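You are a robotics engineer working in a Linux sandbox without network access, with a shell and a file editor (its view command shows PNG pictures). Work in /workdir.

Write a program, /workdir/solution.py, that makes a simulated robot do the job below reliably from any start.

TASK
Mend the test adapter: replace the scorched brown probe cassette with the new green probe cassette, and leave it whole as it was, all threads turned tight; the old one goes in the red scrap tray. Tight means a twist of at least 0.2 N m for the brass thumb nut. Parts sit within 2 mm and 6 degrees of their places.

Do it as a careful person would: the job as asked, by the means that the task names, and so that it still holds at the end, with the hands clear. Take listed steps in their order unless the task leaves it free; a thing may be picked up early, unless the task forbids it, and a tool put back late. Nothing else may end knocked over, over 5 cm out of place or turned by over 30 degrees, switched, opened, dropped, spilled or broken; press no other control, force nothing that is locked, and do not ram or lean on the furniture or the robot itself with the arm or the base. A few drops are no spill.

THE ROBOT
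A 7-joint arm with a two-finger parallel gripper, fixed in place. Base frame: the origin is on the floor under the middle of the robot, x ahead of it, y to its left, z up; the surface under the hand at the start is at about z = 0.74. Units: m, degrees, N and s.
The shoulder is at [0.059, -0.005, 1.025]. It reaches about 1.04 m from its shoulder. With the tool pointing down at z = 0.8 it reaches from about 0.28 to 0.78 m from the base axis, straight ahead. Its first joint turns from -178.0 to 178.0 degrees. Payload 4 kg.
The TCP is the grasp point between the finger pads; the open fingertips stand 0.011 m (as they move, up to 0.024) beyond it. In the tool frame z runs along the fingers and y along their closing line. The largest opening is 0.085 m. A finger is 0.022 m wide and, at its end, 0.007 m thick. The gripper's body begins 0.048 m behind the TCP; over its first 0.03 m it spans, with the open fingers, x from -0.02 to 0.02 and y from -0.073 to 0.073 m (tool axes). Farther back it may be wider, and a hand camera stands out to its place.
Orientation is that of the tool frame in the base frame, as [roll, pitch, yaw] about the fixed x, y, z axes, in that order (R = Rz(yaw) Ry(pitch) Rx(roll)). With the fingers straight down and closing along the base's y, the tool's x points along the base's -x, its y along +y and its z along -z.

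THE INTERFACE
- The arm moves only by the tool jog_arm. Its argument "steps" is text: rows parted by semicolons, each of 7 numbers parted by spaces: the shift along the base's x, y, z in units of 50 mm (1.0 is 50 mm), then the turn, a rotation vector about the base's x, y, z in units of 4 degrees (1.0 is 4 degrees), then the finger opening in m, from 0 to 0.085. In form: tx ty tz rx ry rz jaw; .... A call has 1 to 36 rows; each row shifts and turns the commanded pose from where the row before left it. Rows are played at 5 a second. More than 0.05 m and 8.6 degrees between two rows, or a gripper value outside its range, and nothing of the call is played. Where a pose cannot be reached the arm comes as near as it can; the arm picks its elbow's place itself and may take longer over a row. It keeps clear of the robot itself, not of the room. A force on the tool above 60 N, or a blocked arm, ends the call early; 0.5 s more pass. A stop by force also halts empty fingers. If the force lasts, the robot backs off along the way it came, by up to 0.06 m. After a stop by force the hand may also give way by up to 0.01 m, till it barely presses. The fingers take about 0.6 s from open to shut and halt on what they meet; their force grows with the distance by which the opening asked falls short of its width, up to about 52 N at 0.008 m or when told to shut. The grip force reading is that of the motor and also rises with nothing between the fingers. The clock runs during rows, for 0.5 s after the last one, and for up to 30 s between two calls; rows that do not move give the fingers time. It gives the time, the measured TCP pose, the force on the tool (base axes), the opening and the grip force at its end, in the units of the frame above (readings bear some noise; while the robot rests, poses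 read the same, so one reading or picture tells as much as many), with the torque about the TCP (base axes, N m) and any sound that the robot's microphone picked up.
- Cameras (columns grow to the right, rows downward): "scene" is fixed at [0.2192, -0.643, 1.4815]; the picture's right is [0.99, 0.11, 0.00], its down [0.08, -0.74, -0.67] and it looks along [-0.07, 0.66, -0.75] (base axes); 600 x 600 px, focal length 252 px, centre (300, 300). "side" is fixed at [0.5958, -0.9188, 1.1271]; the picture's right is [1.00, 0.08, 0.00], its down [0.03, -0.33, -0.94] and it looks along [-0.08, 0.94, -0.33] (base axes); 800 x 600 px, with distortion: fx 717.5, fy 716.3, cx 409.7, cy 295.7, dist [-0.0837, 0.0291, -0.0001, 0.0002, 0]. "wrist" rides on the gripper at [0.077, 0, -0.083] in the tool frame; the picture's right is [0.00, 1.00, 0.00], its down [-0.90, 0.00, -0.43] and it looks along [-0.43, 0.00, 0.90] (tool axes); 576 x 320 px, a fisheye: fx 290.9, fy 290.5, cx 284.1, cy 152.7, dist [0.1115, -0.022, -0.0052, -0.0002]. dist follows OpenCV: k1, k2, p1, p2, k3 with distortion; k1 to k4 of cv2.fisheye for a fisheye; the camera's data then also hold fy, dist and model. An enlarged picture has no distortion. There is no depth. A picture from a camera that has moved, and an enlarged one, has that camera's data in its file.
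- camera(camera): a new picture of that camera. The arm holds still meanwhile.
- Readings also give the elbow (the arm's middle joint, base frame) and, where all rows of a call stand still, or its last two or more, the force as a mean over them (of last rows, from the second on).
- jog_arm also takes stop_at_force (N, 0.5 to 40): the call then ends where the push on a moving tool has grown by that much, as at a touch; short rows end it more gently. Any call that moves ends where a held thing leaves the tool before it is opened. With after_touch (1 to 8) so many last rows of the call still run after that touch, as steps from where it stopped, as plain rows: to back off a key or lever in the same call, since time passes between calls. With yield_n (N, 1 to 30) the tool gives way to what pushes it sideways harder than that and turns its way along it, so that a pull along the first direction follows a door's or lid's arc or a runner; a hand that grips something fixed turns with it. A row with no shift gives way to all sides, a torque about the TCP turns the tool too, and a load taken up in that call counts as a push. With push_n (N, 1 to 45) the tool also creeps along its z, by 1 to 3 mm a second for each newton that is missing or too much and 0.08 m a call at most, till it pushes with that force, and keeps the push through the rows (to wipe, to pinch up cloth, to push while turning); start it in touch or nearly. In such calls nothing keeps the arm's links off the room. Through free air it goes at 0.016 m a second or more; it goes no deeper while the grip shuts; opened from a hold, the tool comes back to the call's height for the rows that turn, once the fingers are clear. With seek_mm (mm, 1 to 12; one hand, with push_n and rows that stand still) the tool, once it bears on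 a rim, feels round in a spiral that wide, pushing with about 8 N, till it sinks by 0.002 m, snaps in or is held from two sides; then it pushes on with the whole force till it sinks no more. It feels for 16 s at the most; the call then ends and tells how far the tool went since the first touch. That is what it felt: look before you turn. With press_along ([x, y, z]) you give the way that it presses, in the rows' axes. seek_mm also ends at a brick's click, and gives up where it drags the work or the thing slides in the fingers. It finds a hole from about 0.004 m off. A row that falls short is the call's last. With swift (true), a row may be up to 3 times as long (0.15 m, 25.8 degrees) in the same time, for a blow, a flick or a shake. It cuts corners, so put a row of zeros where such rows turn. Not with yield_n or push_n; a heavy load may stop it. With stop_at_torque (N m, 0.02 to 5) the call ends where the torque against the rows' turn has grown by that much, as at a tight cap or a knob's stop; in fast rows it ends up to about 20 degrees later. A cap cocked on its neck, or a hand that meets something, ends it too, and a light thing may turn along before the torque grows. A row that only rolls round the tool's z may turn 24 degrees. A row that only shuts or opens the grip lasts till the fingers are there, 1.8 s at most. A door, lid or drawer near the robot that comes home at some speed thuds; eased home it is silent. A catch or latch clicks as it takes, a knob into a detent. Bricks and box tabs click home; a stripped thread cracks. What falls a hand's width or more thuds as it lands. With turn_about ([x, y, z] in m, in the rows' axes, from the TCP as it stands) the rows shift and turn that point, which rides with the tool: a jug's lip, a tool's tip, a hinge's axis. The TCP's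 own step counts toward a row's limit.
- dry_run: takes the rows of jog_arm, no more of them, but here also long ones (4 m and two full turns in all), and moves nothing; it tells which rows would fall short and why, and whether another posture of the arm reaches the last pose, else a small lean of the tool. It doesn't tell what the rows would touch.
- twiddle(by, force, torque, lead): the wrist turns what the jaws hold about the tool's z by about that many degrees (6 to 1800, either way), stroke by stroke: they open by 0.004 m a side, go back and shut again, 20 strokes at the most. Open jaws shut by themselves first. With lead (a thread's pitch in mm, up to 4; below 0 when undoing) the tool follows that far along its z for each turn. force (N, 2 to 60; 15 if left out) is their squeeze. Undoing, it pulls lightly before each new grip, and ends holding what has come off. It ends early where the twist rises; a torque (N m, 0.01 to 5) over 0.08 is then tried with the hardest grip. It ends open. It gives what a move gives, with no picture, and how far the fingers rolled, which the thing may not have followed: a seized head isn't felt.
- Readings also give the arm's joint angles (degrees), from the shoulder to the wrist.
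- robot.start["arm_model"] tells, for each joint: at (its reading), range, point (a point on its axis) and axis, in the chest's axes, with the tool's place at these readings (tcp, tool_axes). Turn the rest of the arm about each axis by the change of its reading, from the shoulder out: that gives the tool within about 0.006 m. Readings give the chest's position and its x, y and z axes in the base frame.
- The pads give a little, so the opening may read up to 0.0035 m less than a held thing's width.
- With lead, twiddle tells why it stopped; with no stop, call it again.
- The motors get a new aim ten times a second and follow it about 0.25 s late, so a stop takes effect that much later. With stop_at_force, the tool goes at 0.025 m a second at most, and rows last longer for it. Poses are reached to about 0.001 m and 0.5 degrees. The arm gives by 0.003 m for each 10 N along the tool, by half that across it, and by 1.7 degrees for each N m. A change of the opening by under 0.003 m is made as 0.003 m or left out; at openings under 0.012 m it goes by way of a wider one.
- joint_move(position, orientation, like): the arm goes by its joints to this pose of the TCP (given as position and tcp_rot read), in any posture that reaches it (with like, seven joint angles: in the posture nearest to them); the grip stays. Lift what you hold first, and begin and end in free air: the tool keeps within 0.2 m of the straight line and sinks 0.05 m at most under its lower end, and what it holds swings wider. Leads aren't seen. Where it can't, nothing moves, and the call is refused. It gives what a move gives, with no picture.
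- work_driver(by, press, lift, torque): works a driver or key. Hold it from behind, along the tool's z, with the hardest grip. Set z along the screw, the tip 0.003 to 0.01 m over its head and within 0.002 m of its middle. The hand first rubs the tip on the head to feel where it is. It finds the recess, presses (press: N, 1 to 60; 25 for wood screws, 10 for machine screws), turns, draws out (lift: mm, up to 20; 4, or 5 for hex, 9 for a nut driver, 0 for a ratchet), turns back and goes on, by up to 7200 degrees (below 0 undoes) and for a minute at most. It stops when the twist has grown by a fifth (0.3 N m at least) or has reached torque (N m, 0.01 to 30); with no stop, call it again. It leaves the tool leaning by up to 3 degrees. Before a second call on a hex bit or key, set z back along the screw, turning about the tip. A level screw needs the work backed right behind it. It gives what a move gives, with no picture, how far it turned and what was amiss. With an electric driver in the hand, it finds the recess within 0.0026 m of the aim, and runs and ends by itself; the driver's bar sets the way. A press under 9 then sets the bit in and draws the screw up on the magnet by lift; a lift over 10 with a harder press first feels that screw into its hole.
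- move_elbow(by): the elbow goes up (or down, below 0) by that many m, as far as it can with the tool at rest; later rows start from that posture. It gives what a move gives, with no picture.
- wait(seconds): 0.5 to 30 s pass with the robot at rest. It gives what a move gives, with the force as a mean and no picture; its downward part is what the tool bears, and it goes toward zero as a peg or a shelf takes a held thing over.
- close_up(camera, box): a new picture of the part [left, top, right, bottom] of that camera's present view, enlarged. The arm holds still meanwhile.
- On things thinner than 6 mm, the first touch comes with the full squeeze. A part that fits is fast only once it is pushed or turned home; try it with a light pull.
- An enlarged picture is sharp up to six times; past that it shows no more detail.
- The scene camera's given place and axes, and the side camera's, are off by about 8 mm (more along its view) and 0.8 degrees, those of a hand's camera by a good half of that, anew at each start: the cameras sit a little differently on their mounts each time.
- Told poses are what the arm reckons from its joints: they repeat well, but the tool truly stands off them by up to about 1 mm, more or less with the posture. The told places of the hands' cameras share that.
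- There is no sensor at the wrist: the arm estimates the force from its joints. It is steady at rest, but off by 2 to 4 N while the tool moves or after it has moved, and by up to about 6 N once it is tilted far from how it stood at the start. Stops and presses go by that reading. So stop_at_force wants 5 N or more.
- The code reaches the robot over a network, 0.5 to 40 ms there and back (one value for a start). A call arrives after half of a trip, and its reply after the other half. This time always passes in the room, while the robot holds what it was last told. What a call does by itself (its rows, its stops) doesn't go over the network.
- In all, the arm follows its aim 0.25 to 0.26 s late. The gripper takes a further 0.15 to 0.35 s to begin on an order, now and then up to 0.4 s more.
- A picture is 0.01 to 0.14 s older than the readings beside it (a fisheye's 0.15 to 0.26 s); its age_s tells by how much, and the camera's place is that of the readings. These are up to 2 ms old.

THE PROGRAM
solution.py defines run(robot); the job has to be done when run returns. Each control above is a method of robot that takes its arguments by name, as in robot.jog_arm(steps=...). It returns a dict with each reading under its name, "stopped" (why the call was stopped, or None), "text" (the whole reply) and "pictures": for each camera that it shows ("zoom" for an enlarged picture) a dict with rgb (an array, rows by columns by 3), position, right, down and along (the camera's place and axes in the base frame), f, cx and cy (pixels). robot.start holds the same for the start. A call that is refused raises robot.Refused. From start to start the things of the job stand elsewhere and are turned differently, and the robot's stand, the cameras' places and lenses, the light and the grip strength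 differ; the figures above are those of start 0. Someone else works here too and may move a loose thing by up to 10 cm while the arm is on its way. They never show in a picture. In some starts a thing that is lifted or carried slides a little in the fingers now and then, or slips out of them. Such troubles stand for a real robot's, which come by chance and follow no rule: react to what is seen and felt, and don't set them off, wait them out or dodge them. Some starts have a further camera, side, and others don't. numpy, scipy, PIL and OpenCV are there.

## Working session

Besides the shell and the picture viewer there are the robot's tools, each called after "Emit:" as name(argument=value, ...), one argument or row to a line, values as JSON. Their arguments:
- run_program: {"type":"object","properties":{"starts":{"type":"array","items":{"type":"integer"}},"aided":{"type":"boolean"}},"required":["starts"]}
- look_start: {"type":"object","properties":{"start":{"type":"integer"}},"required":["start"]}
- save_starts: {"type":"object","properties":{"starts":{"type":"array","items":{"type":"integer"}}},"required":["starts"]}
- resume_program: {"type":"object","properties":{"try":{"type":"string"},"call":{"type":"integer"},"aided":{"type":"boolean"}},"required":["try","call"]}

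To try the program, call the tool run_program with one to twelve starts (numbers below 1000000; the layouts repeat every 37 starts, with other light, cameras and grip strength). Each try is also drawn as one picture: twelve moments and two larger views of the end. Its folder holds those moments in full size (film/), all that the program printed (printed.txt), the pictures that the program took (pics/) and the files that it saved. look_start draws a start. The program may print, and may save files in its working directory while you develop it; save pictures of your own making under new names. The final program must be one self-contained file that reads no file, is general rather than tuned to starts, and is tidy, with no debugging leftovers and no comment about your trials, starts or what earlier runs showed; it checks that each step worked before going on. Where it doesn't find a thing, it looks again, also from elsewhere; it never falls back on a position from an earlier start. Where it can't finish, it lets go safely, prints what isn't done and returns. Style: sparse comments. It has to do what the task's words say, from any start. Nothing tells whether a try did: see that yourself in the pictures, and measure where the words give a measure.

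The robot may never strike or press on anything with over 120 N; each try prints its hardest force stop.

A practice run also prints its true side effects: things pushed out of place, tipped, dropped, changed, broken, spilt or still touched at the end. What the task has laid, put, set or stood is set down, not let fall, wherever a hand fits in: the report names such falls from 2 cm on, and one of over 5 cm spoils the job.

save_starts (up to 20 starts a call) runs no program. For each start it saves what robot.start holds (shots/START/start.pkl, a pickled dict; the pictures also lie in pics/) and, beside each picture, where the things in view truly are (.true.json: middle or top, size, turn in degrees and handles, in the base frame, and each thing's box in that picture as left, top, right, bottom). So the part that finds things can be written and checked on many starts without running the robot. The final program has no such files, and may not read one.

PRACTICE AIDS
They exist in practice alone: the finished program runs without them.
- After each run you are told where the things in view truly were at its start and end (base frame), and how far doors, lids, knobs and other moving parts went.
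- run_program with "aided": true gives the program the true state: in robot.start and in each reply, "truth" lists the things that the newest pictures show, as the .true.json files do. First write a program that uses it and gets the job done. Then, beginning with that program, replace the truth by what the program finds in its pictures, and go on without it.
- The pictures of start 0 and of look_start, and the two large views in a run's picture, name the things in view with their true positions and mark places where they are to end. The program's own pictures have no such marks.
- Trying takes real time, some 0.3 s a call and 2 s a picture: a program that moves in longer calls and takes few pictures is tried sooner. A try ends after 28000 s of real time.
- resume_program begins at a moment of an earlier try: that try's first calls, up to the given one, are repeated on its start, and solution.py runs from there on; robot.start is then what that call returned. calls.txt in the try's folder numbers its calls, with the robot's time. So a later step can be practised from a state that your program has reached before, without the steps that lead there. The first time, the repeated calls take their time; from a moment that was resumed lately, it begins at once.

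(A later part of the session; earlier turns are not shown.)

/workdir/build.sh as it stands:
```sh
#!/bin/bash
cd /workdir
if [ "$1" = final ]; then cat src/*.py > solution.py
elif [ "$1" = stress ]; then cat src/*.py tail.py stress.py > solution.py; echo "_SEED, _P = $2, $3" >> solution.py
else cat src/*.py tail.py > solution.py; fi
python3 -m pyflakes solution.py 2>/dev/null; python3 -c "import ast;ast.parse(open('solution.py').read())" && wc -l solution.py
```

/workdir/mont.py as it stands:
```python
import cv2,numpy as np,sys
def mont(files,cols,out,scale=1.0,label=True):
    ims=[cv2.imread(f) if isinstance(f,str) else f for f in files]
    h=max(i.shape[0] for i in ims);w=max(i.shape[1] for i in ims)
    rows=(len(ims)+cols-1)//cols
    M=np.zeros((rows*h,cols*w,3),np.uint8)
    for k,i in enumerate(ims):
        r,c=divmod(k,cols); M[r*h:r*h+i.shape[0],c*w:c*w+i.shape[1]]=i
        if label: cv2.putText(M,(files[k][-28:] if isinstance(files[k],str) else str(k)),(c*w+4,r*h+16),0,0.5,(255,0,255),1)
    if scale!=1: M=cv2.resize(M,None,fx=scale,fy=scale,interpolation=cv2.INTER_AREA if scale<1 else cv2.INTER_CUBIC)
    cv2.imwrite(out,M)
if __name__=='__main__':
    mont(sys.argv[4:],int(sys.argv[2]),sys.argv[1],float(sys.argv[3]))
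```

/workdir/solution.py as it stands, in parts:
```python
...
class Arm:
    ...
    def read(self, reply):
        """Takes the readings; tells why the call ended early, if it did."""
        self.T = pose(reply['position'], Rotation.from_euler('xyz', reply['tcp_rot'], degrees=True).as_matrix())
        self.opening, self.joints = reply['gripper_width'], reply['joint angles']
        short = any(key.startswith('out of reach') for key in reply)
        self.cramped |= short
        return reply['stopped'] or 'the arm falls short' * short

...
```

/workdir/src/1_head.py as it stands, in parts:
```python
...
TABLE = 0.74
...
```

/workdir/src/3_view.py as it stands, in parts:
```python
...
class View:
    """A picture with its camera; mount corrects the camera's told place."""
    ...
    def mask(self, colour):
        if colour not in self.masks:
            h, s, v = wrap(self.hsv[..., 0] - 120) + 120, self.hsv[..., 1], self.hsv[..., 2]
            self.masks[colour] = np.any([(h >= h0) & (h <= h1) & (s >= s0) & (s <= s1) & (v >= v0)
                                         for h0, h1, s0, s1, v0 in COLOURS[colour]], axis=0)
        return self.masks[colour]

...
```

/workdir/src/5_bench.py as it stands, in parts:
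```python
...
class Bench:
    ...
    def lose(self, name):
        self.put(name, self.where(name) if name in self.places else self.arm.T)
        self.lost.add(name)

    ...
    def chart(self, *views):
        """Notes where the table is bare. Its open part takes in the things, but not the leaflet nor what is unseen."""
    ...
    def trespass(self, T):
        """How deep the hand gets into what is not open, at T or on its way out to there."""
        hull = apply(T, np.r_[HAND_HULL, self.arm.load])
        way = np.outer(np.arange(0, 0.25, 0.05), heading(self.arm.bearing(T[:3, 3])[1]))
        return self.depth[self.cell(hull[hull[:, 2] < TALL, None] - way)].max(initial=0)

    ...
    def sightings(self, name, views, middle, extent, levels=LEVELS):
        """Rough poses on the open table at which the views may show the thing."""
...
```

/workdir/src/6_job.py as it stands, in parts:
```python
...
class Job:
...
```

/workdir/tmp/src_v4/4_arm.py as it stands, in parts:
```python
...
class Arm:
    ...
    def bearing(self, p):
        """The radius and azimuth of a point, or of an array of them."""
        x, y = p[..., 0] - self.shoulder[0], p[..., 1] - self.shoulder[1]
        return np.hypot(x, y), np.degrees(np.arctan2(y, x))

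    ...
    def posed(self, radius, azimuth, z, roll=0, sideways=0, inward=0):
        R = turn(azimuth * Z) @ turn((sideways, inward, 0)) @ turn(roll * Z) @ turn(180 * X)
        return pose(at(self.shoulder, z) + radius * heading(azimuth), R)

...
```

Emit:
run_program(
  starts=[33,0,25,13],
  aided=true,
)

```text
start 33: the program ran to its end; ended at 1740 s after 580 calls; force stops 0; side effects: none; picture: runs/024_start33/film.png
truly, at the start (base frame, m): grey test adapter middle [0.545, 0.058, 0.778], turned -43.0 degrees; green probe cassette middle [0.476, 0.279, 0.755], turned -98.0 degrees; blue clamping frame middle [0.545, 0.059, 0.799], turned -43.0 degrees; brass thumb nut middle [0.497, 0.104, 0.812], turned -43.0 degrees; brass thumb nut middle [0.593, 0.013, 0.812], turned -43.0 degrees; scorched brown probe cassette middle [0.545, 0.059, 0.789], turned -43.0 degrees; red scrap tray top [0.575, -0.19, 0.744], turned -90.0 degrees; red scrap tray middle [0.575, -0.19, 0.755], turned -90.0 degrees
truly, at the end (base frame, m): grey test adapter middle [0.544, 0.058, 0.778], turned -43.0 degrees; green probe cassette middle [0.545, 0.058, 0.789], turned -43.0 degrees; blue clamping frame middle [0.545, 0.058, 0.799], turned -43.0 degrees; brass thumb nut middle [0.497, 0.104, 0.812], turned 146.0 degrees; brass thumb nut middle [0.593, 0.013, 0.812], turned -81.0 degrees; scorched brown probe cassette middle [0.576, -0.19, 0.759], turned 90.0 degrees; red scrap tray top [0.575, -0.19, 0.744], turned -90.0 degrees; red scrap tray middle [0.575, -0.19, 0.755], turned -90.0 degrees; leaflet middle [0.838, -0.036, 0.873], turned -107.0 degrees
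Trouble: let fall on purpose.
Trouble: let fall on purpose.
Trouble: stopped in row 12: the held thing left the tool; the commanded pose is now the measured one.
Trouble: let fall on purpose.
Trouble: let fall on purpose.
Trouble: stopped in row 1: the held thing left the tool; the commanded pose is now the measured one.
Trouble: the clamping frame is not where it should be.
Done.
real 574 s, 116 views

start 0: the program ran to its end; ended at 1561 s after 491 calls; force stops 0; side effects: none; picture: runs/024_start0/film.png
truly, at the start (base frame, m): grey test adapter middle [0.509, -0.082, 0.778], turned -70.0 degrees; green probe cassette middle [0.44, 0.126, 0.755], turned 58.0 degrees; blue clamping frame middle [0.51, -0.082, 0.799], turned -70.0 degrees; brass thumb nut middle [0.487, -0.02, 0.812], turned -70.0 degrees; brass thumb nut middle [0.533, -0.144, 0.812], turned -70.0 degrees; scorched brown probe cassette middle [0.51, -0.082, 0.789], turned -70.0 degrees; red scrap tray top [0.575, -0.34, 0.744], turned -90.0 degrees
truly, at the end (base frame, m): grey test adapter middle [0.509, -0.082, 0.778], turned -70.0 degrees; green probe cassette middle [0.51, -0.082, 0.789], turned 110.0 degrees; blue clamping frame middle [0.51, -0.083, 0.799], turned -70.0 degrees; brass thumb nut middle [0.487, -0.02, 0.812], turned 146.0 degrees; brass thumb nut middle [0.532, -0.144, 0.812], turned 55.0 degrees; scorched brown probe cassette middle [0.576, -0.34, 0.759], turned 90.0 degrees; red scrap tray top [0.575, -0.34, 0.744], turned -90.0 degrees; leaflet middle [0.838, -0.167, 0.873], turned -71.0 degrees
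Trouble: let fall on purpose.
Trouble: let fall on purpose.
Trouble: stopped in row 5: the held thing left the tool; the commanded pose is now the measured one.
Trouble: let fall on purpose.
Trouble: let fall on purpose.
Done.
real 560 s, 105 views

start 25: the program ran to its end; ended at 1556 s after 514 calls; force stops 0; side effects: none; picture: runs/024_start25/film.png
truly, at the start (base frame, m): grey test adapter middle [0.406, 0.32, 0.778], turned -83.0 degrees; green probe cassette middle [0.348, 0.664, 0.755], turned 156.0 degrees; blue clamping frame middle [0.406, 0.32, 0.799], turned -83.0 degrees; brass thumb nut middle [0.399, 0.386, 0.812], turned -83.0 degrees; brass thumb nut middle [0.414, 0.255, 0.812], turned -83.0 degrees; scorched brown probe cassette middle [0.406, 0.32, 0.789], turned -83.0 degrees; red scrap tray top [0.647, 0.237, 0.744], turned -45.0 degrees; red scrap tray middle [0.647, 0.237, 0.755], turned -45.0 degrees
truly, at the end (base frame, m): grey test adapter middle [0.405, 0.32, 0.778], turned -84.0 degrees; green probe cassette middle [0.407, 0.32, 0.789], turned 96.0 degrees; blue clamping frame middle [0.407, 0.32, 0.799], turned -84.0 degrees; brass thumb nut middle [0.399, 0.386, 0.812], turned 101.0 degrees; brass thumb nut middle [0.414, 0.255, 0.812], turned 51.0 degrees; scorched brown probe cassette middle [0.65, 0.235, 0.759], turned -44.0 degrees; red scrap tray top [0.649, 0.235, 0.744], turned -44.0 degrees; red scrap tray middle [0.649, 0.235, 0.755], turned -44.0 degrees
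Trouble: let fall on purpose.
Trouble: let fall on purpose.
Trouble: stopped in row 8: the held thing left the tool; the commanded pose is now the measured one.
Trouble: let fall on purpose.
Trouble: let fall on purpose.
Done.
real 526 s, 105 views

start 13: the program ran to its end; ended at 1567 s after 498 calls; force stops 0; side effects: none; picture: runs/024_start13/film.png
truly, at the start (base frame, m): grey test adapter middle [0.526, 0.5, 0.778], turned -23.0 degrees; green probe cassette middle [0.309, 0.469, 0.755], turned 65.0 degrees; blue clamping frame middle [0.526, 0.501, 0.799], turned -23.0 degrees; brass thumb nut middle [0.465, 0.527, 0.812], turned -23.0 degrees; brass thumb nut middle [0.586, 0.475, 0.812], turned -23.0 degrees; scorched brown probe cassette middle [0.526, 0.501, 0.789], turned -23.0 degrees; red scrap tray top [0.647, 0.237, 0.744], turned -45.0 degrees
truly, at the end (base frame, m): grey test adapter middle [0.516, 0.491, 0.778], turned -23.0 degrees; green probe cassette middle [0.517, 0.492, 0.789], turned 157.0 degrees; blue clamping frame middle [0.517, 0.492, 0.799], turned -23.0 degrees; brass thumb nut middle [0.456, 0.517, 0.812], turned -57.0 degrees; brass thumb nut middle [0.578, 0.465, 0.812], turned -23.0 degrees; scorched brown probe cassette middle [0.648, 0.236, 0.759], turned 135.0 degrees; red scrap tray top [0.647, 0.237, 0.744], turned -45.0 degrees; red scrap tray middle [0.647, 0.237, 0.755], turned -45.0 degrees
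Trouble: let fall on purpose.
Trouble: let fall on purpose.
Trouble: stopped in row 7: the held thing left the tool; the commanded pose is now the measured one.
Trouble: let fall on purpose.
Trouble: let fall on purpose.
Done.
real 541 s, 107 views
```

```bash
cd /workdir && for s in 33 0 25 13; do echo == $s; python3 ev.py 024_start$s | grep -E "rec |!|dislodge" | sed 's/\[v[0-9]* v[0-9]*\] //' | cut -c1-150; grep -A2 "> unhook" runs/024_start$s/log.txt | grep -B1 jog_arm | grep -v TRUTH| cut -c1-150 | head -8; done
```

```text
== 33
279 rec frame True blue score 0.90 <0.5479 0.0615 0.8058 y138.3 t8.7> TRUTH [([0.546, 0.061, 0.81], -41.0, 9)]
349 rec frame True blue score 0.85 <0.5496 0.0630 0.8064 y131.6 t8.9> TRUTH [([0.549, 0.062, 0.811], -48.0, 9)]
555 ! lift Trouble('stopped in row 12: the held thing left the tool; the commanded p
590 rec frame True blue score 0.91 <0.4222 0.4796 0.7404 y50.9 t0.2> TRUTH [([0.421, 0.479, 0.745], -129.0, 0)]
661 rec frame True blue score 0.90 <0.5376 0.0487 0.8085 y148.8 t10.9> TRUTH [([0.536, 0.047, 0.813], -31.0, 11)]
724 rec frame True blue score 0.92 <0.5977 0.1145 0.7593 y136.1 t44.3> TRUTH [([0.599, 0.116, 0.762], -43.0, 44)]
745 ! shut_on Trouble('stopped in row 1: the held thing left the tool; the commanded
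762 ! approach Trouble('the clamping frame is not where it should be')  | [v76] blue score 0.23 <0.5970 0.1147 0.7580 y136.1 t48.0> d [0.1, 0.3, -0.6]
788 rec frame True blue score 0.93 <0.6130 0.1302 0.7405 y135.7 t0.2> TRUTH [([0.612, 0.129, 0.745], -44.0, 0)]
792 ! choose NoWay('no way to reach it')
818 ! choose NoWay('no way to reach it')
      > unhook <0.5455 0.0594 0.7941 y136.1 t0.1>
      . jog_arm 12 8 t 603.2 [0.5454, 0.0596, 0.8441] [179.7, -0.1, -43.9] F [1.1, -0.5, -2.4] w 0.0541 J3 10.5 J7 -44.1  
--
      > unhook <0.5475 0.0613 0.8054 y138.4 t8.8>
        . jog_arm 8 8 t 656.5 [0.5473, 0.0618, 0.837] [-180.0, -1.3, -41.5] F [-1.3, -3.1, -1.0] w 0.0544 J3 10.8 J7 -42.3  
--
      > unhook <0.5488 0.0616 0.8063 y131.6 t8.7>
        . jog_arm 7 8 t 702.6 [0.5487, 0.0619, 0.8376] [-179.9, 2.2, 131.9] F [0.7, 0.5, 1.7] w 0.0541 J3 -28.7 J7 101.4  
== 0
260 rec frame True blue score 0.91 <0.4953 -0.0841 0.8040 y96.1 t14.1> TRUTH [([0.494, -0.085, 0.809], -84.0, 14)]
320 rec frame True blue score 0.91 <0.5067 -0.0821 0.8061 y106.3 t8.5> TRUTH [([0.506, -0.082, 0.811], -74.0, 9)]
552 ! put_on Trouble('stopped in row 5: the held thing left the tool; the commanded 
574 rec frame True blue score 0.94 <0.5973 0.1761 0.7403 y62.6 t0.2> TRUTH [([0.597, 0.175, 0.745], -118.0, 0)]
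637 rec frame True blue score 0.90 <0.5073 -0.0819 0.8052 y107.1 t8.7> TRUTH [([0.506, -0.082, 0.81], -73.0, 9)]
698 rec frame True blue score 0.87 <0.5075 -0.0819 0.8057 y107.5 t8.4> TRUTH [([0.507, -0.082, 0.81], -73.0, 9)]
      > unhook <0.5105 -0.0810 0.7937 y110.3 t0.0>
      . jog_arm 12 8 t 582.1 [0.5118, -0.0813, 0.8443] [179.9, 0.1, -69.5] F [-1.2, 1.1, -4.3] w 0.054 J3 8.4 J7 -53.3  
--
      > unhook <0.4956 -0.0843 0.8038 y96.1 t14.7>
        . jog_arm 6 8 t 627.9 [0.4949, -0.0841, 0.8311] [179.8, 0.6, -84.2] F [-1.8, -0.8, -2.2] w 0.054 J3 20.8 J7 -56.5  
--
      > unhook <0.5069 -0.0818 0.8058 y106.3 t8.7>
        . jog_arm 7 8 t 671.3 [0.5071, -0.0817, 0.8375] [-180.0, -2.9, 106.7] F [-0.9, 0.9, -1.4] w 0.054 J3 -25.0 J7 103.2  
== 25
267 rec frame True blue score 0.82 <0.4123 0.3211 0.8060 y89.5 t9.9> TRUTH [([0.414, 0.321, 0.812], -90.0, 8)]
331 rec frame True blue score 0.90 <0.3983 0.3201 0.8065 y89.7 t8.3> TRUTH [([0.398, 0.321, 0.812], -90.0, 9)]
438 ! scrap Trouble('stopped in row 8: the held thing left the tool; the commanded p
459 rec old True brown score 0.98 <0.5335 0.2964 0.7399 y121.2 t1.1> TRUTH [([0.534, 0.296, 0.755], -59.0, 0)]
656 rec frame True blue score 0.83 <0.4021 0.3201 0.8050 y99.2 t8.4> TRUTH [([0.403, 0.319, 0.81], -81.0, 9)]
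724 rec frame True blue score 0.86 <0.4093 0.3211 0.8054 y92.6 t8.4> TRUTH [([0.41, 0.32, 0.811], -87.0, 9)]
      > unhook <0.4054 0.3203 0.7939 y96.3 t0.0>
      . jog_arm 12 8 t 579.2 [0.4053, 0.3203, 0.8442] [179.9, 0.3, 96.2] F [-0.1, -0.7, -3.9] w 0.054 J3 -24.0 J7 36.3  
--
      > unhook <0.4126 0.3208 0.8070 y89.6 t8.5>
        . jog_arm 6 8 t 623.0 [0.4135, 0.321, 0.8369] [-179.6, 0.8, 90.0] F [0.8, -0.4, -0.6] w 0.054 J3 -18.6 J7 34.3  
--
      > unhook <0.3986 0.3200 0.8066 y89.7 t8.6>
        . jog_arm 6 8 t 668.2 [0.3985, 0.319, 0.8353] [-180.0, -1.4, 90.0] F [-0.3, 1.0, -1.7] w 0.054 J3 -19.8 J7 33.7  
== 13
285 rec frame True blue score 0.85 <0.5187 0.4926 0.8046 y159.3 t9.0> TRUTH [([0.517, 0.494, 0.81], -21.0, 9)]
345 rec frame True blue score 0.87 <0.5164 0.4881 0.8051 y154.2 t9.2> TRUTH [([0.515, 0.489, 0.81], -26.0, 9)]
377 ! park Trouble('stopped in row 7: the held thing left the tool; the commanded po
402 rec frame True blue score 0.87 <0.4082 0.5490 0.7691 y24.2 t11.7> TRUTH [([0.406, 0.55, 0.774], 24.0, 11)]
640 rec frame True blue score 0.85 <0.5181 0.4921 0.8042 y155.5 t8.5> TRUTH [([0.518, 0.492, 0.81], -24.0, 9)]
709 rec frame True blue score 0.90 <0.5193 0.4945 0.8044 y153.5 t8.1> TRUTH [([0.519, 0.494, 0.811], -26.0, 9)]
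      > unhook <0.5180 0.4905 0.7939 y157.0 t0.0>
      . jog_arm 12 8 t 602.0 [0.5178, 0.4912, 0.8452] [179.9, 0.0, -22.7] F [1.7, 0.5, -0.5] w 0.054 J3 20.3 J7 -61.9  
--
      > unhook <0.5187 0.4928 0.8054 y159.3 t8.6>
        . jog_arm 8 8 t 645.1 [0.5195, 0.4923, 0.8372] [-179.7, -3.8, 159.2] F [2.2, -1.0, -1.6] w 0.054 J3 -8.1 J7 111.7  
--
      > unhook <0.5166 0.4880 0.8052 y154.1 t8.8>
        . jog_arm 8 8 t 690.4 [0.5154, 0.4885, 0.837] [-179.4, -1.3, -25.8] F [1.6, -1.0, 0.6] w 0.054 J3 24.0 J7 -63.5  
```

```bash
cd /workdir && cp -r src tmp/src_v5 && ./build.sh final && awk 'length>120{print FNR": "length}' solution.py; grep -n "open(\|pickle\|truth\|_log\|print(" solution.py; grep -n "#" solution.py | cut -c1-150; python3 - <<'E'
import ast,re
s=open('/workdir/solution.py').read(); t=ast.parse(s)
names=[n.name for n in ast.walk(t) if isinstance(n,(ast.FunctionDef,ast.ClassDef))]+[x.id for n in t.body if isinstance(n,ast.Assign) for g in n.targets for x in ast.walk(g) if isinstance(x,ast.Name)]
names+=[a.asname or a.name for n in t.body if isinstance(n,(ast.Import,ast.ImportFrom)) for a in n.names]
print('unused:',[n for n in set(names) if len(re.findall(r'\b%s\b'%n,s))<2])
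E
```

```text
1680 solution.py
1662:            print(f'Trouble: {trouble}.')
1676:        print('Not done: ' + '; '.join(left) + '.' if left else 'Done.')
19:# Heights over the adapter's foot, and the studs' distance from its middle.
33:# ---------------------------------------------------------------- poses
131:# ---------------------------------------------------------------- shapes
133:# The pads close along the y axis of `site`. Their tips come along its z, `bite` past it and nowhere past `limit`.
357:# The ways in which a thing may lie, as turns from upright.
375:# ---------------------------------------------------------------- pictures
377:# Hue from, hue to, least saturation, most saturation, least brightness.
500:# How far a pose is expected to stray along and about its own axes.
715:# ---------------------------------------------------------------- the arm
718:MAST = 95  # Past this azimuth the arm comes near the robot's own mast.
897:# ---------------------------------------------------------------- the bench
901:# The ways in which a thing may slide between the pads: a turn about the closing line, and shifts along x and z.
951:    # The map of the table
985:    # Choosing a pose for the hand
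1009:    # Pictures
1052:    # Measuring things near where they should be
1102:    # Searching
1225:# ---------------------------------------------------------------- the job
1236:    # Picking up
1377:    # Setting down
1494:    # The nuts
1537:    # Sliding the adapter, where a nut stands too far out for the hand to be upright over it
1579:    # The order of the work
unused: []
```

Emit:
run_program(
  starts=[1001,2354,3517,4810,5263,6778,7129,8490,9036,10457,11892,12345],
)

```text
start 1001: the program ran to its end; ended at 1399 s after 387 calls; force stops 0; side effects: none; picture: runs/025_start1001/film.png
truly, at the start (base frame, m): grey test adapter middle [0.518, 0.47, 0.778], turned -84.0 degrees; green probe cassette middle [0.42, 0.639, 0.755], turned 172.0 degrees; blue clamping frame middle [0.519, 0.471, 0.799], turned -84.0 degrees; brass thumb nut middle [0.513, 0.536, 0.812], turned -84.0 degrees; brass thumb nut middle [0.525, 0.405, 0.812], turned -84.0 degrees; scorched brown probe cassette middle [0.519, 0.471, 0.789], turned -84.0 degrees; red scrap tray top [0.753, 0.343, 0.744], turned -45.0 degrees
truly, at the end (base frame, m): grey test adapter middle [0.518, 0.47, 0.778], turned -85.0 degrees; green probe cassette middle [0.518, 0.47, 0.789], turned -85.0 degrees; blue clamping frame middle [0.519, 0.47, 0.799], turned -84.0 degrees; brass thumb nut middle [0.512, 0.536, 0.812], turned -161.0 degrees; brass thumb nut middle [0.525, 0.405, 0.812], turned -176.0 degrees; scorched brown probe cassette middle [0.752, 0.343, 0.759], turned 136.0 degrees; red scrap tray top [0.753, 0.343, 0.744], turned -45.0 degrees
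Done.

start 2354: the program ran to its end; ended at 1341 s after 368 calls; force stops 0; side effects: none; picture: runs/025_start2354/film.png
truly, at the start (base frame, m): grey test adapter middle [0.563, 0.33, 0.778], turned -10.0 degrees; green probe cassette middle [0.6, 0.622, 0.755], turned 19.0 degrees; blue clamping frame middle [0.563, 0.331, 0.799], turned -10.0 degrees; brass thumb nut middle [0.498, 0.342, 0.812], turned -10.0 degrees; brass thumb nut middle [0.628, 0.32, 0.812], turned -10.0 degrees; scorched brown probe cassette middle [0.563, 0.331, 0.789], turned -10.0 degrees; red scrap tray top [0.753, 0.202, 0.744], turned -45.0 degrees
truly, at the end (base frame, m): grey test adapter middle [0.563, 0.33, 0.778], turned -10.0 degrees; green probe cassette middle [0.563, 0.331, 0.789], turned -10.0 degrees; blue clamping frame middle [0.564, 0.33, 0.799], turned -10.0 degrees; brass thumb nut middle [0.498, 0.342, 0.812], turned 2.0 degrees; brass thumb nut middle [0.628, 0.32, 0.812], turned -72.0 degrees; scorched brown probe cassette middle [0.743, 0.213, 0.759], turned -45.0 degrees; red scrap tray top [0.753, 0.202, 0.744], turned -45.0 degrees
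Trouble: stopped in row 12: the held thing left the tool; the commanded pose is now the measured one.
Trouble: stopped in row 4: the held thing left the tool; the commanded pose is now the measured one.
Done.

start 3517: the program ran to its end; ended at 342 s after 231 calls; force stops 0; side effects: none; picture: runs/025_start3517/film.png
truly, at the start (base frame, m): grey test adapter middle [0.518, 0.471, 0.778], turned -84.0 degrees; green probe cassette middle [0.42, 0.64, 0.755], turned 172.0 degrees; blue clamping frame middle [0.519, 0.471, 0.799], turned -84.0 degrees; brass thumb nut middle [0.512, 0.536, 0.812], turned -84.0 degrees; brass thumb nut middle [0.525, 0.405, 0.812], turned -84.0 degrees; scorched brown probe cassette middle [0.519, 0.471, 0.789], turned -84.0 degrees; red scrap tray top [0.753, 0.343, 0.744], turned -45.0 degrees
truly, at the end (base frame, m): grey test adapter middle [0.518, 0.471, 0.778], turned -84.0 degrees; green probe cassette middle [0.42, 0.64, 0.755], turned 172.0 degrees; blue clamping frame middle [0.519, 0.471, 0.799], turned -84.0 degrees; brass thumb nut middle [0.512, 0.536, 0.812], turned -84.0 degrees; brass thumb nut middle [0.525, 0.405, 0.812], turned -84.0 degrees; scorched brown probe cassette middle [0.519, 0.471, 0.789], turned -84.0 degrees; red scrap tray top [0.753, 0.343, 0.744], turned -45.0 degrees
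Trouble: no way to reach it.
Trouble: no way to reach it.
Trouble: no way to reach it.
Trouble: no way to reach it.
Trouble: no way to reach it.
Trouble: no way to reach it.
Trouble: no way to reach it.
Trouble: no way to reach it.
Trouble: no way to reach it.
Trouble: no way to reach it.
Trouble: no way to reach it.
Trouble: no way to reach it.
Trouble: no way to reach it.
Trouble: no way to reach it.
Trouble: no way to reach it.
Not done: find the things and mend the adapter.

start 4810: the program ran to its end; ended at 1346 s after 360 calls; force stops 0; side effects: none; picture: runs/025_start4810/film.png
truly, at the start (base frame, m): grey test adapter middle [0.509, -0.082, 0.778], turned -70.0 degrees; green probe cassette middle [0.44, 0.126, 0.755], turned 58.0 degrees; blue clamping frame middle [0.51, -0.082, 0.799], turned -70.0 degrees; brass thumb nut middle [0.487, -0.02, 0.812], turned -70.0 degrees; brass thumb nut middle [0.533, -0.144, 0.812], turned -70.0 degrees; scorched brown probe cassette middle [0.51, -0.082, 0.789], turned -70.0 degrees; red scrap tray top [0.575, -0.34, 0.744], turned -90.0 degrees; red scrap tray middle [0.575, -0.34, 0.755], turned -90.0 degrees
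truly, at the end (base frame, m): grey test adapter middle [0.509, -0.082, 0.778], turned -70.0 degrees; green probe cassette middle [0.51, -0.081, 0.789], turned -70.0 degrees; blue clamping frame middle [0.511, -0.081, 0.799], turned -70.0 degrees; brass thumb nut middle [0.487, -0.02, 0.812], turned -65.0 degrees; brass thumb nut middle [0.533, -0.144, 0.812], turned 114.0 degrees; scorched brown probe cassette middle [0.576, -0.34, 0.759], turned -90.0 degrees; red scrap tray top [0.575, -0.34, 0.744], turned -90.0 degrees; leaflet middle [0.838, -0.167, 0.873], turned -71.0 degrees
Done.

start 5263: the program ran to its end; ended at 1364 s after 378 calls; force stops 0; side effects: none; picture: runs/025_start5263/film.png
truly, at the start (base frame, m): grey test adapter middle [0.501, 0.562, 0.778], turned -30.0 degrees; green probe cassette middle [0.675, 0.309, 0.755], turned 131.0 degrees; blue clamping frame middle [0.501, 0.563, 0.799], turned -30.0 degrees; brass thumb nut middle [0.444, 0.596, 0.812], turned -30.0 degrees; brass thumb nut middle [0.558, 0.53, 0.812], turned -30.0 degrees; scorched brown probe cassette middle [0.501, 0.563, 0.789], turned -30.0 degrees; red scrap tray top [0.45, 0.32, 0.744], turned 49.0 degrees; red scrap tray middle [0.45, 0.32, 0.755], turned 49.0 degrees
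truly, at the end (base frame, m): grey test adapter middle [0.498, 0.559, 0.778], turned -29.0 degrees; green probe cassette middle [0.499, 0.559, 0.789], turned 151.0 degrees; blue clamping frame middle [0.499, 0.559, 0.799], turned -29.0 degrees; brass thumb nut middle [0.441, 0.591, 0.812], turned -85.0 degrees; brass thumb nut middle [0.556, 0.527, 0.812], turned -107.0 degrees; scorched brown probe cassette middle [0.451, 0.322, 0.759], turned 50.0 degrees; red scrap tray top [0.45, 0.32, 0.744], turned 49.0 degrees; red scrap tray middle [0.45, 0.32, 0.755], turned 49.0 degrees
Done.

start 6778: the program ran to its end; ended at 1383 s after 394 calls; force stops 0; side effects: none; picture: runs/025_start6778/film.png
truly, at the start (base frame, m): grey test adapter middle [0.135, 0.687, 0.778], turned -8.0 degrees; green probe cassette middle [0.251, 0.456, 0.755], turned 123.0 degrees; blue clamping frame middle [0.135, 0.688, 0.799], turned -8.0 degrees; brass thumb nut middle [0.069, 0.698, 0.812], turned -8.0 degrees; brass thumb nut middle [0.2, 0.678, 0.812], turned -8.0 degrees; scorched brown probe cassette middle [0.135, 0.688, 0.789], turned -8.0 degrees; red scrap tray top [0.39, 0.575, 0.744], turned 0.0 degrees
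truly, at the end (base frame, m): grey test adapter middle [0.135, 0.687, 0.778], turned -8.0 degrees; green probe cassette middle [0.135, 0.688, 0.789], turned 172.0 degrees; blue clamping frame middle [0.135, 0.687, 0.799], turned -8.0 degrees; brass thumb nut middle [0.069, 0.697, 0.812], turned -52.0 degrees; brass thumb nut middle [0.2, 0.678, 0.812], turned -85.0 degrees; scorched brown probe cassette middle [0.389, 0.576, 0.759], turned -180.0 degrees; red scrap tray top [0.39, 0.575, 0.744], turned 0.0 degrees; red scrap tray middle [0.39, 0.575, 0.755], turned 0.0 degrees
Trouble: stopped in row 5: the held thing left the tool; the commanded pose is now the measured one.
Trouble: stopped in row 1: the held thing left the tool; the commanded pose is now the measured one.
Trouble: the thumb nut is not where it should be.
Done.

start 7129: the program ran to its end; ended at 1376 s after 372 calls; force stops 0; side effects: none; picture: runs/025_start7129/film.png
truly, at the start (base frame, m): grey test adapter middle [0.406, 0.32, 0.778], turned -83.0 degrees; green probe cassette middle [0.348, 0.664, 0.755], turned 156.0 degrees; blue clamping frame middle [0.406, 0.32, 0.799], turned -83.0 degrees; brass thumb nut middle [0.399, 0.386, 0.812], turned -83.0 degrees; brass thumb nut middle [0.414, 0.255, 0.812], turned -83.0 degrees; scorched brown probe cassette middle [0.406, 0.32, 0.789], turned -83.0 degrees; red scrap tray top [0.647, 0.237, 0.744], turned -45.0 degrees
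truly, at the end (base frame, m): grey test adapter middle [0.406, 0.32, 0.778], turned -83.0 degrees; green probe cassette middle [0.406, 0.321, 0.789], turned 97.0 degrees; blue clamping frame middle [0.407, 0.321, 0.799], turned -83.0 degrees; brass thumb nut middle [0.399, 0.386, 0.812], turned 122.0 degrees; brass thumb nut middle [0.414, 0.255, 0.812], turned 131.0 degrees; scorched brown probe cassette middle [0.648, 0.238, 0.759], turned 135.0 degrees; red scrap tray top [0.647, 0.237, 0.744], turned -45.0 degrees; red scrap tray middle [0.647, 0.237, 0.755], turned -45.0 degrees
Trouble: the clamping frame is not between the fingers.
Done.

start 8490: the program ran to its end; ended at 1461 s after 405 calls; force stops 0; side effects: none; picture: runs/025_start8490/film.png
truly, at the start (base frame, m): grey test adapter middle [0.548, 0.415, 0.778], turned -39.0 degrees; green probe cassette middle [0.493, 0.599, 0.755], turned 46.0 degrees; blue clamping frame middle [0.549, 0.415, 0.799], turned -39.0 degrees; brass thumb nut middle [0.497, 0.457, 0.812], turned -39.0 degrees; brass thumb nut middle [0.6, 0.374, 0.812], turned -39.0 degrees; scorched brown probe cassette middle [0.549, 0.415, 0.789], turned -39.0 degrees; red scrap tray top [0.718, 0.237, 0.744], turned -45.0 degrees; red scrap tray middle [0.718, 0.237, 0.755], turned -45.0 degrees
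truly, at the end (base frame, m): grey test adapter middle [0.548, 0.415, 0.778], turned -39.0 degrees; green probe cassette middle [0.549, 0.416, 0.789], turned 141.0 degrees; blue clamping frame middle [0.549, 0.416, 0.799], turned -39.0 degrees; brass thumb nut middle [0.498, 0.457, 0.812], turned 90.0 degrees; brass thumb nut middle [0.6, 0.374, 0.812], turned -105.0 degrees; scorched brown probe cassette middle [0.718, 0.237, 0.759], turned 135.0 degrees; red scrap tray top [0.718, 0.237, 0.744], turned -45.0 degrees
Trouble: stopped in row 7: the held thing left the tool; the commanded pose is now the measured one.
Trouble: the thumb nut is not between the fingers.
Done.

start 9036: the program ran to its end; ended at 1385 s after 373 calls; force stops 0; side effects: none; picture: runs/025_start9036/film.png
truly, at the start (base frame, m): grey test adapter middle [0.538, 0.052, 0.778], turned -58.0 degrees; green probe cassette middle [0.722, 0.159, 0.755], turned 62.0 degrees; blue clamping frame middle [0.539, 0.053, 0.799], turned -58.0 degrees; brass thumb nut middle [0.503, 0.109, 0.812], turned -58.0 degrees; brass thumb nut middle [0.574, -0.003, 0.812], turned -58.0 degrees; scorched brown probe cassette middle [0.539, 0.053, 0.789], turned -58.0 degrees; red scrap tray top [0.575, -0.19, 0.744], turned -90.0 degrees
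truly, at the end (base frame, m): grey test adapter middle [0.538, 0.053, 0.778], turned -58.0 degrees; green probe cassette middle [0.538, 0.053, 0.789], turned -58.0 degrees; blue clamping frame middle [0.539, 0.054, 0.799], turned -58.0 degrees; brass thumb nut middle [0.504, 0.109, 0.812], turned 147.0 degrees; brass thumb nut middle [0.574, -0.003, 0.812], turned -138.0 degrees; scorched brown probe cassette middle [0.575, -0.19, 0.759], turned -90.0 degrees; red scrap tray top [0.575, -0.19, 0.744], turned -90.0 degrees; red scrap tray middle [0.575, -0.19, 0.755], turned -90.0 degrees
Trouble: the clamping frame is not between the fingers.
Done.

start 10457: the program ran to its end; ended at 1393 s after 384 calls; force stops 0; side effects: none; picture: runs/025_start10457/film.png
truly, at the start (base frame, m): grey test adapter middle [0.563, 0.33, 0.778], turned -10.0 degrees; green probe cassette middle [0.6, 0.621, 0.755], turned 19.0 degrees; blue clamping frame middle [0.563, 0.331, 0.799], turned -10.0 degrees; brass thumb nut middle [0.498, 0.342, 0.812], turned -10.0 degrees; brass thumb nut middle [0.628, 0.32, 0.812], turned -10.0 degrees; scorched brown probe cassette middle [0.563, 0.331, 0.789], turned -10.0 degrees; red scrap tray top [0.753, 0.202, 0.744], turned -45.0 degrees
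truly, at the end (base frame, m): grey test adapter middle [0.563, 0.33, 0.778], turned -9.0 degrees; green probe cassette middle [0.563, 0.331, 0.789], turned -9.0 degrees; blue clamping frame middle [0.563, 0.331, 0.799], turned -9.0 degrees; brass thumb nut middle [0.498, 0.341, 0.812], turned 171.0 degrees; brass thumb nut middle [0.628, 0.32, 0.812], turned 160.0 degrees; scorched brown probe cassette middle [0.754, 0.202, 0.759], turned -45.0 degrees; red scrap tray top [0.753, 0.202, 0.744], turned -45.0 degrees
Done.

start 11892: the program ran to its end; ended at 1333 s after 364 calls; force stops 0; side effects: none; picture: runs/025_start11892/film.png
truly, at the start (base frame, m): grey test adapter middle [0.518, -0.127, 0.778], turned -76.0 degrees; green probe cassette middle [0.553, 0.075, 0.755], turned -48.0 degrees; blue clamping frame middle [0.519, -0.127, 0.799], turned -76.0 degrees; brass thumb nut middle [0.503, -0.063, 0.812], turned -76.0 degrees; brass thumb nut middle [0.535, -0.191, 0.812], turned -76.0 degrees; scorched brown probe cassette middle [0.519, -0.127, 0.789], turned -76.0 degrees; red scrap tray top [0.575, -0.34, 0.744], turned -90.0 degrees
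truly, at the end (base frame, m): grey test adapter middle [0.518, -0.128, 0.778], turned -76.0 degrees; green probe cassette middle [0.518, -0.127, 0.789], turned -76.0 degrees; blue clamping frame middle [0.518, -0.128, 0.799], turned -76.0 degrees; brass thumb nut middle [0.502, -0.064, 0.812], turned 128.0 degrees; brass thumb nut middle [0.535, -0.191, 0.812], turned 108.0 degrees; scorched brown probe cassette middle [0.575, -0.342, 0.759], turned -90.0 degrees; red scrap tray top [0.575, -0.34, 0.744], turned -90.0 degrees
Done.

start 12345: the program ran to its end; ended at 1354 s after 383 calls; force stops 0; side effects: none; picture: runs/025_start12345/film.png
truly, at the start (base frame, m): grey test adapter middle [0.552, 0.445, 0.778], turned 10.0 degrees; green probe cassette middle [0.439, 0.567, 0.755], turned 59.0 degrees; blue clamping frame middle [0.552, 0.446, 0.799], turned 10.0 degrees; brass thumb nut middle [0.487, 0.434, 0.812], turned 10.0 degrees; brass thumb nut middle [0.617, 0.458, 0.812], turned 10.0 degrees; scorched brown probe cassette middle [0.552, 0.446, 0.789], turned 10.0 degrees; red scrap tray top [0.788, 0.308, 0.744], turned -45.0 degrees
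truly, at the end (base frame, m): grey test adapter middle [0.548, 0.439, 0.778], turned 11.0 degrees; green probe cassette middle [0.547, 0.44, 0.789], turned 11.0 degrees; blue clamping frame middle [0.548, 0.441, 0.799], turned 11.0 degrees; brass thumb nut middle [0.483, 0.427, 0.812], turned 176.0 degrees; brass thumb nut middle [0.612, 0.453, 0.812], turned -65.0 degrees; scorched brown probe cassette middle [0.788, 0.307, 0.759], turned -45.0 degrees; red scrap tray top [0.788, 0.308, 0.744], turned -45.0 degrees
Done.
```

```bash
cd /workdir && ls runs/025_start3517/pics | head -12; head -20 runs/025_start3517/calls.txt | cut -c1-150; python3 - <<'E'
from dev import *
import json
fs=sorted(glob.glob('runs/025_start3517/pics/*.png'))[:6]
ims=[cv2.resize(cv2.imread(f),(480,300)) for f in fs]
cv2.imwrite('tmp/a.png',np.vstack([np.hstack(ims[:3]),np.hstack(ims[3:6])]))
E
```

```text
000_scene.json
000_scene.png
000_side.json
000_side.png
000_wrist.json
000_wrist.png
005_wrist.json
005_wrist.png
010_wrist.json
010_wrist.png
015_wrist.json
015_wrist.png
1 1.5 s jog_arm
2 6.6 s joint_move
3 8.5 s jog_arm
4 8.6 s camera
5 9.9 s jog_arm
6 12.5 s jog_arm
7 13.8 s jog_arm
8 13.9 s camera
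9 15.2 s jog_arm
10 19.2 s jog_arm
11 20.5 s jog_arm
12 20.6 s camera
13 22.3 s wait
14 23.5 s jog_arm
15 24.7 s jog_arm
16 27.6 s joint_move
17 29.6 s jog_arm
18 29.6 s camera
19 31.0 s jog_arm
20 33.6 s jog_arm
```

View /workdir/tmp/a.png

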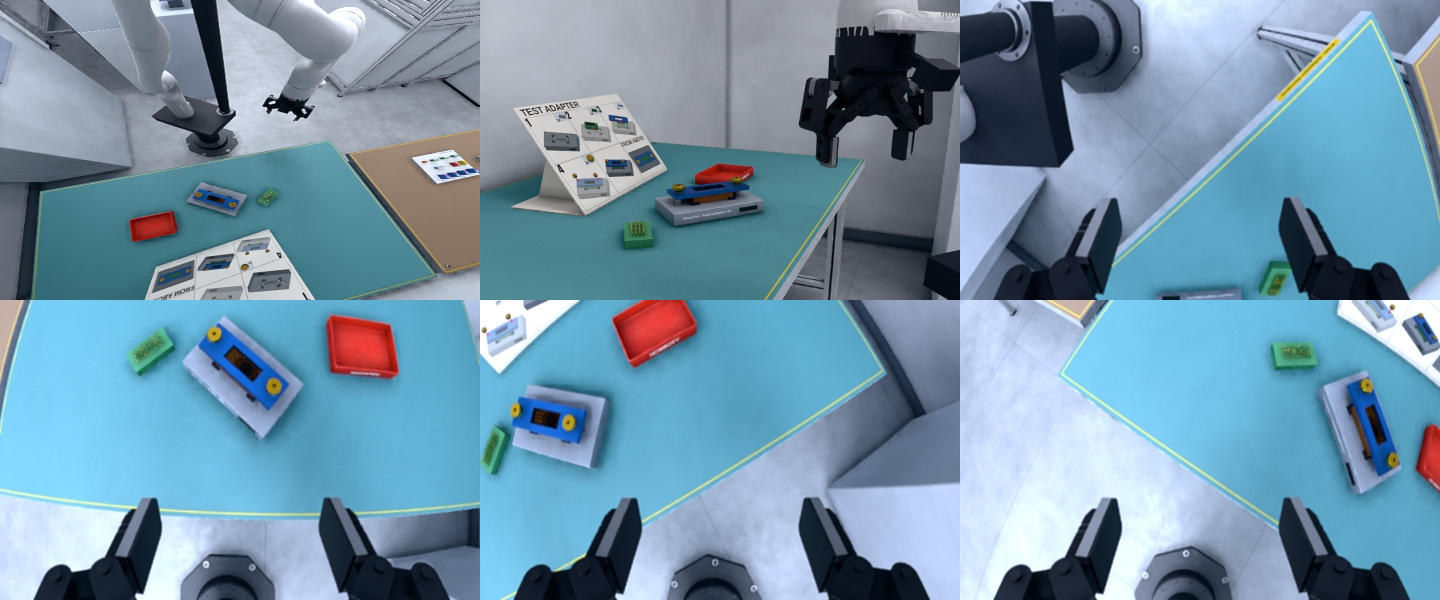

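Emit:
save_starts(
  starts=[3517],
)

```text
shots/3517: start.pkl, pics/000_scene.true.json, pics/000_wrist.true.json, pics/000_side.true.json
```

```bash
cd /workdir && cat runs/025_start3517/pics/005_wrist.json | head -c 700; echo; cat > t_mask.py <<'E'
from dev import *
import json,sys
def load(f):
    d=json.load(open(f[:-4]+'.json')); d['rgb']=cv2.imread(f)[:,:,::-1].copy(); return d
if __name__=='__main__':
    ims=[]
    for f in sys.argv[1:]:
        v=View(load(f)); m=np.zeros((*v.size[::-1],3),np.uint8)
        for c,col in (('grey',(110,110,110)),('table',(160,160,0)),('blue',(255,0,0)),('green',(0,255,0)),('red',(0,0,255)),('brown',(0,70,140)),('brass',(0,255,255))): m[v.mask(c)]=col
        ims.append(np.vstack([cv2.resize(v.picture['rgb'][:,:,::-1],(480,270)),cv2.resize(m,(480,270))]))
        t=(v.hsv[...,0]>150)&(v.hsv[...,0]<215)&(v.hsv[...,1]>0.25); print(f,np.percentile(v.hsv[t][:,0],[5,50,95]),np.percentile(v.hsv[t][:,1],[5,50,95]))
    cv2.imwrite('tmp/a.png',np.hstack(ims))
E
python3 t_mask.py runs/025_start3517/pics/0{05,10,15}_wrist.png
```

```text
{"position": [0.3801, 0.3375, 1.1835], "right": [0.7266, -0.687, 0.0023], "down": [-0.6774, -0.717, -0.1648], "along": [0.1149, 0.1183, -0.9863], "f": 290.9, "cx": 284.1, "cy": 152.7, "fy": 290.5, "dist": [0.1115, -0.022, -0.0052, -0.0002], "model": "fisheye", "age_s": 0.18}
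runs/025_start3517/pics/005_wrist.png [197.4114 198.6732 213.5123] [0.4462 0.534  0.6495]
runs/025_start3517/pics/010_wrist.png [197.5678 198.6701 213.9194] [0.4359 0.5382 0.6798]
runs/025_start3517/pics/015_wrist.png [197.5711 198.7108 212.8671] [0.4435 0.5337 0.6519]
```

View /workdir/tmp/a.png

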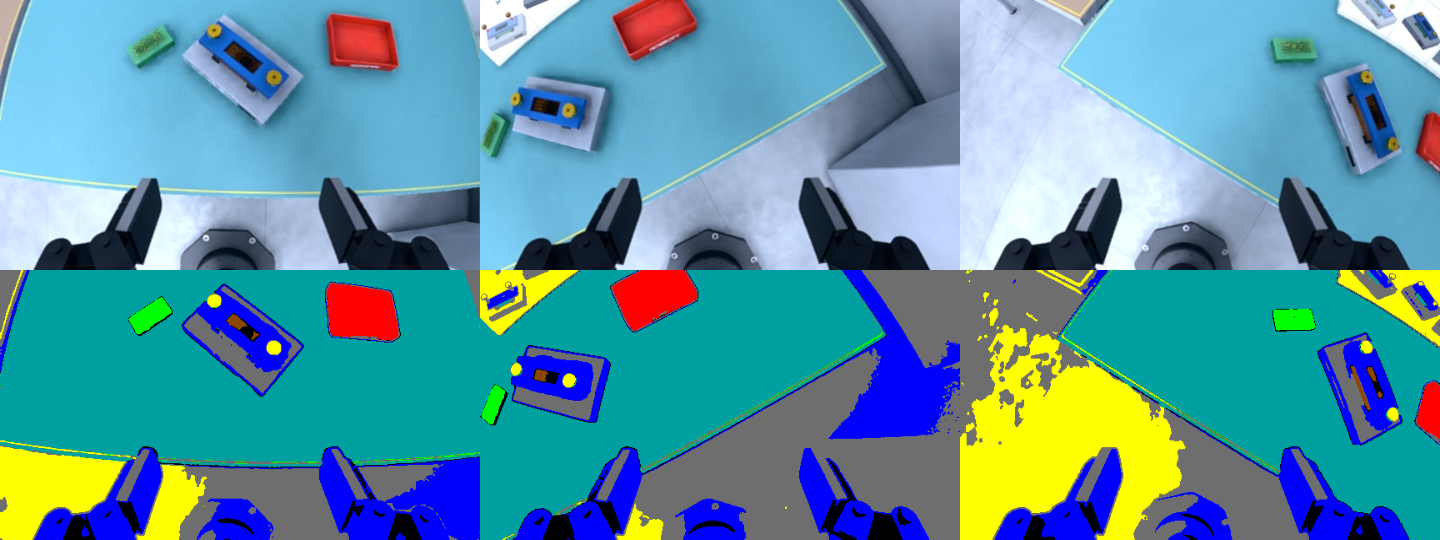

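```bash
cd /workdir && cat > t_surv.py <<'E'
from t_mask import *
class Rb: start=pickle.load(open('shots/3517/start.pkl','rb'))
j=Job(Rb); b=j.bench; arm=j.arm
for n in ('adapter','new','tray'): b.lose(n)
b.chart(*map(View,Rb.start['pictures'].values()))
near=b.cells[b.low&(b.radii<0.7)]; arm.ahead=float(np.median(arm.bearing(near)[1])); print(arm.ahead)
vs=[View(load(f'runs/025_start3517/pics/0{k}_wrist.png')) for k in ('05','10','15')]
b.chart(*vs)
mid=arm.posed(0.55,arm.ahead,TABLE)[:3,3]
for T in b.sightings('adapter',vs,mid,0.6): print(T[:3,3],arm.bearing(T[:3,3]),b.trespass(arm.posed(*arm.bearing(T[:3,3]),0.9)))
E
python3 t_surv.py; cat > t_cast.py <<'E'
from t_mask import *
import os
rows={}
for d in sorted(glob.glob('runs/*_start*')):
    st=d.split('start')[1]
    fs=sorted(glob.glob(d+'/pics/*_wrist.png'))
    if len(fs)<2 or st in rows or int(d[5:8])<14: continue
    out=[]
    for f in (fs[1],d+'/pics/000_scene.png'):
        rgb=cv2.GaussianBlur(cv2.imread(f)[:,:,::-1].astype(np.float32),(0,0),1); hsv=cv2.cvtColor(rgb/255,cv2.COLOR_RGB2HSV)
        t=(hsv[...,0]>155)&(hsv[...,0]<208)&(hsv[...,1]>0.2)&(hsv[...,2]>0.25)
        m=np.median(rgb[t]/rgb[t][:,1:2],0); out+=[m[0],m[2],np.median(hsv[t][:,0]),np.median(hsv[t][:,1]),np.median(hsv[t][:,2]),t.mean()]
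    rows[st]=out
A=np.array(list(rows.values())); print(len(A))
for p in (0,5,25,50,75,95,100): print(p,np.percentile(A,p,axis=0).round(2))
print(np.corrcoef(A[:,0],A[:,1])[0,1],np.corrcoef(A[:,2],A[:,8])[0,1])
for st,r in sorted(rows.items(),key=lambda x:x[1][2])[:3]+sorted(rows.items(),key=lambda x:x[1][2])[-4:]: print(st,np.round(r,2))
E
python3 t_cast.py
```

```text
46.56964898508628
[ 0.843  -0.1076  0.74  ] (np.float64(0.7904652154598737), np.float64(-7.822367958971674)) 0.12041594578792296
[0.516  0.4654 0.74  ] (np.float64(0.651650222854477), np.float64(45.57858424998764)) 0.0
68
0 [  0.51   0.97 175.69   0.32   0.46   0.58   0.49   0.98 177.24   0.24   0.37   0.13]
5 [  0.55   1.   180.25   0.37   0.52   0.59   0.53   1.   179.99   0.38   0.42   0.17]
25 [  0.59   1.03 185.08   0.4    0.57   0.67   0.55   1.04 185.2    0.42   0.51   0.22]
50 [  0.61   1.06 187.69   0.42   0.62   0.73   0.58   1.06 188.1    0.46   0.55   0.27]
75 [  0.62   1.07 189.4    0.45   0.66   0.76   0.6    1.08 189.39   0.49   0.58   0.31]
95 [  0.65   1.13 193.31   0.51   0.78   0.8    0.63   1.11 192.18   0.52   0.64   0.39]
100 [  0.68   1.2  198.55   0.55   0.89   0.8    0.83   1.16 200.98   0.55   0.67   0.83]
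-0.7039790385027865 0.42497828469983223
4810 [  0.62   0.97 175.69   0.38   0.54   0.65   0.59   0.98 177.24   0.41   0.5    0.25]
7129 [  0.62   0.99 178.22   0.38   0.6    0.76   0.61   1.01 181.57   0.39   0.55   0.46]
7 [  0.68   1.   179.97   0.32   0.53   0.76   0.6    1.07 188.56   0.44   0.54   0.26]
9 [  0.51   1.14 193.35   0.55   0.55   0.8    0.53   1.09 189.47   0.52   0.5    0.26]
21 [  0.57   1.13 193.72   0.5    0.59   0.73   0.54   1.14 194.17   0.52   0.55   0.3 ]
2354 [  0.59   1.13 194.52   0.48   0.78   0.69   0.52   1.16 194.59   0.55   0.57   0.17]
3517 [  0.56   1.2  198.55   0.53   0.85   0.61   0.55   1.11 191.67   0.5    0.56   0.27]
```

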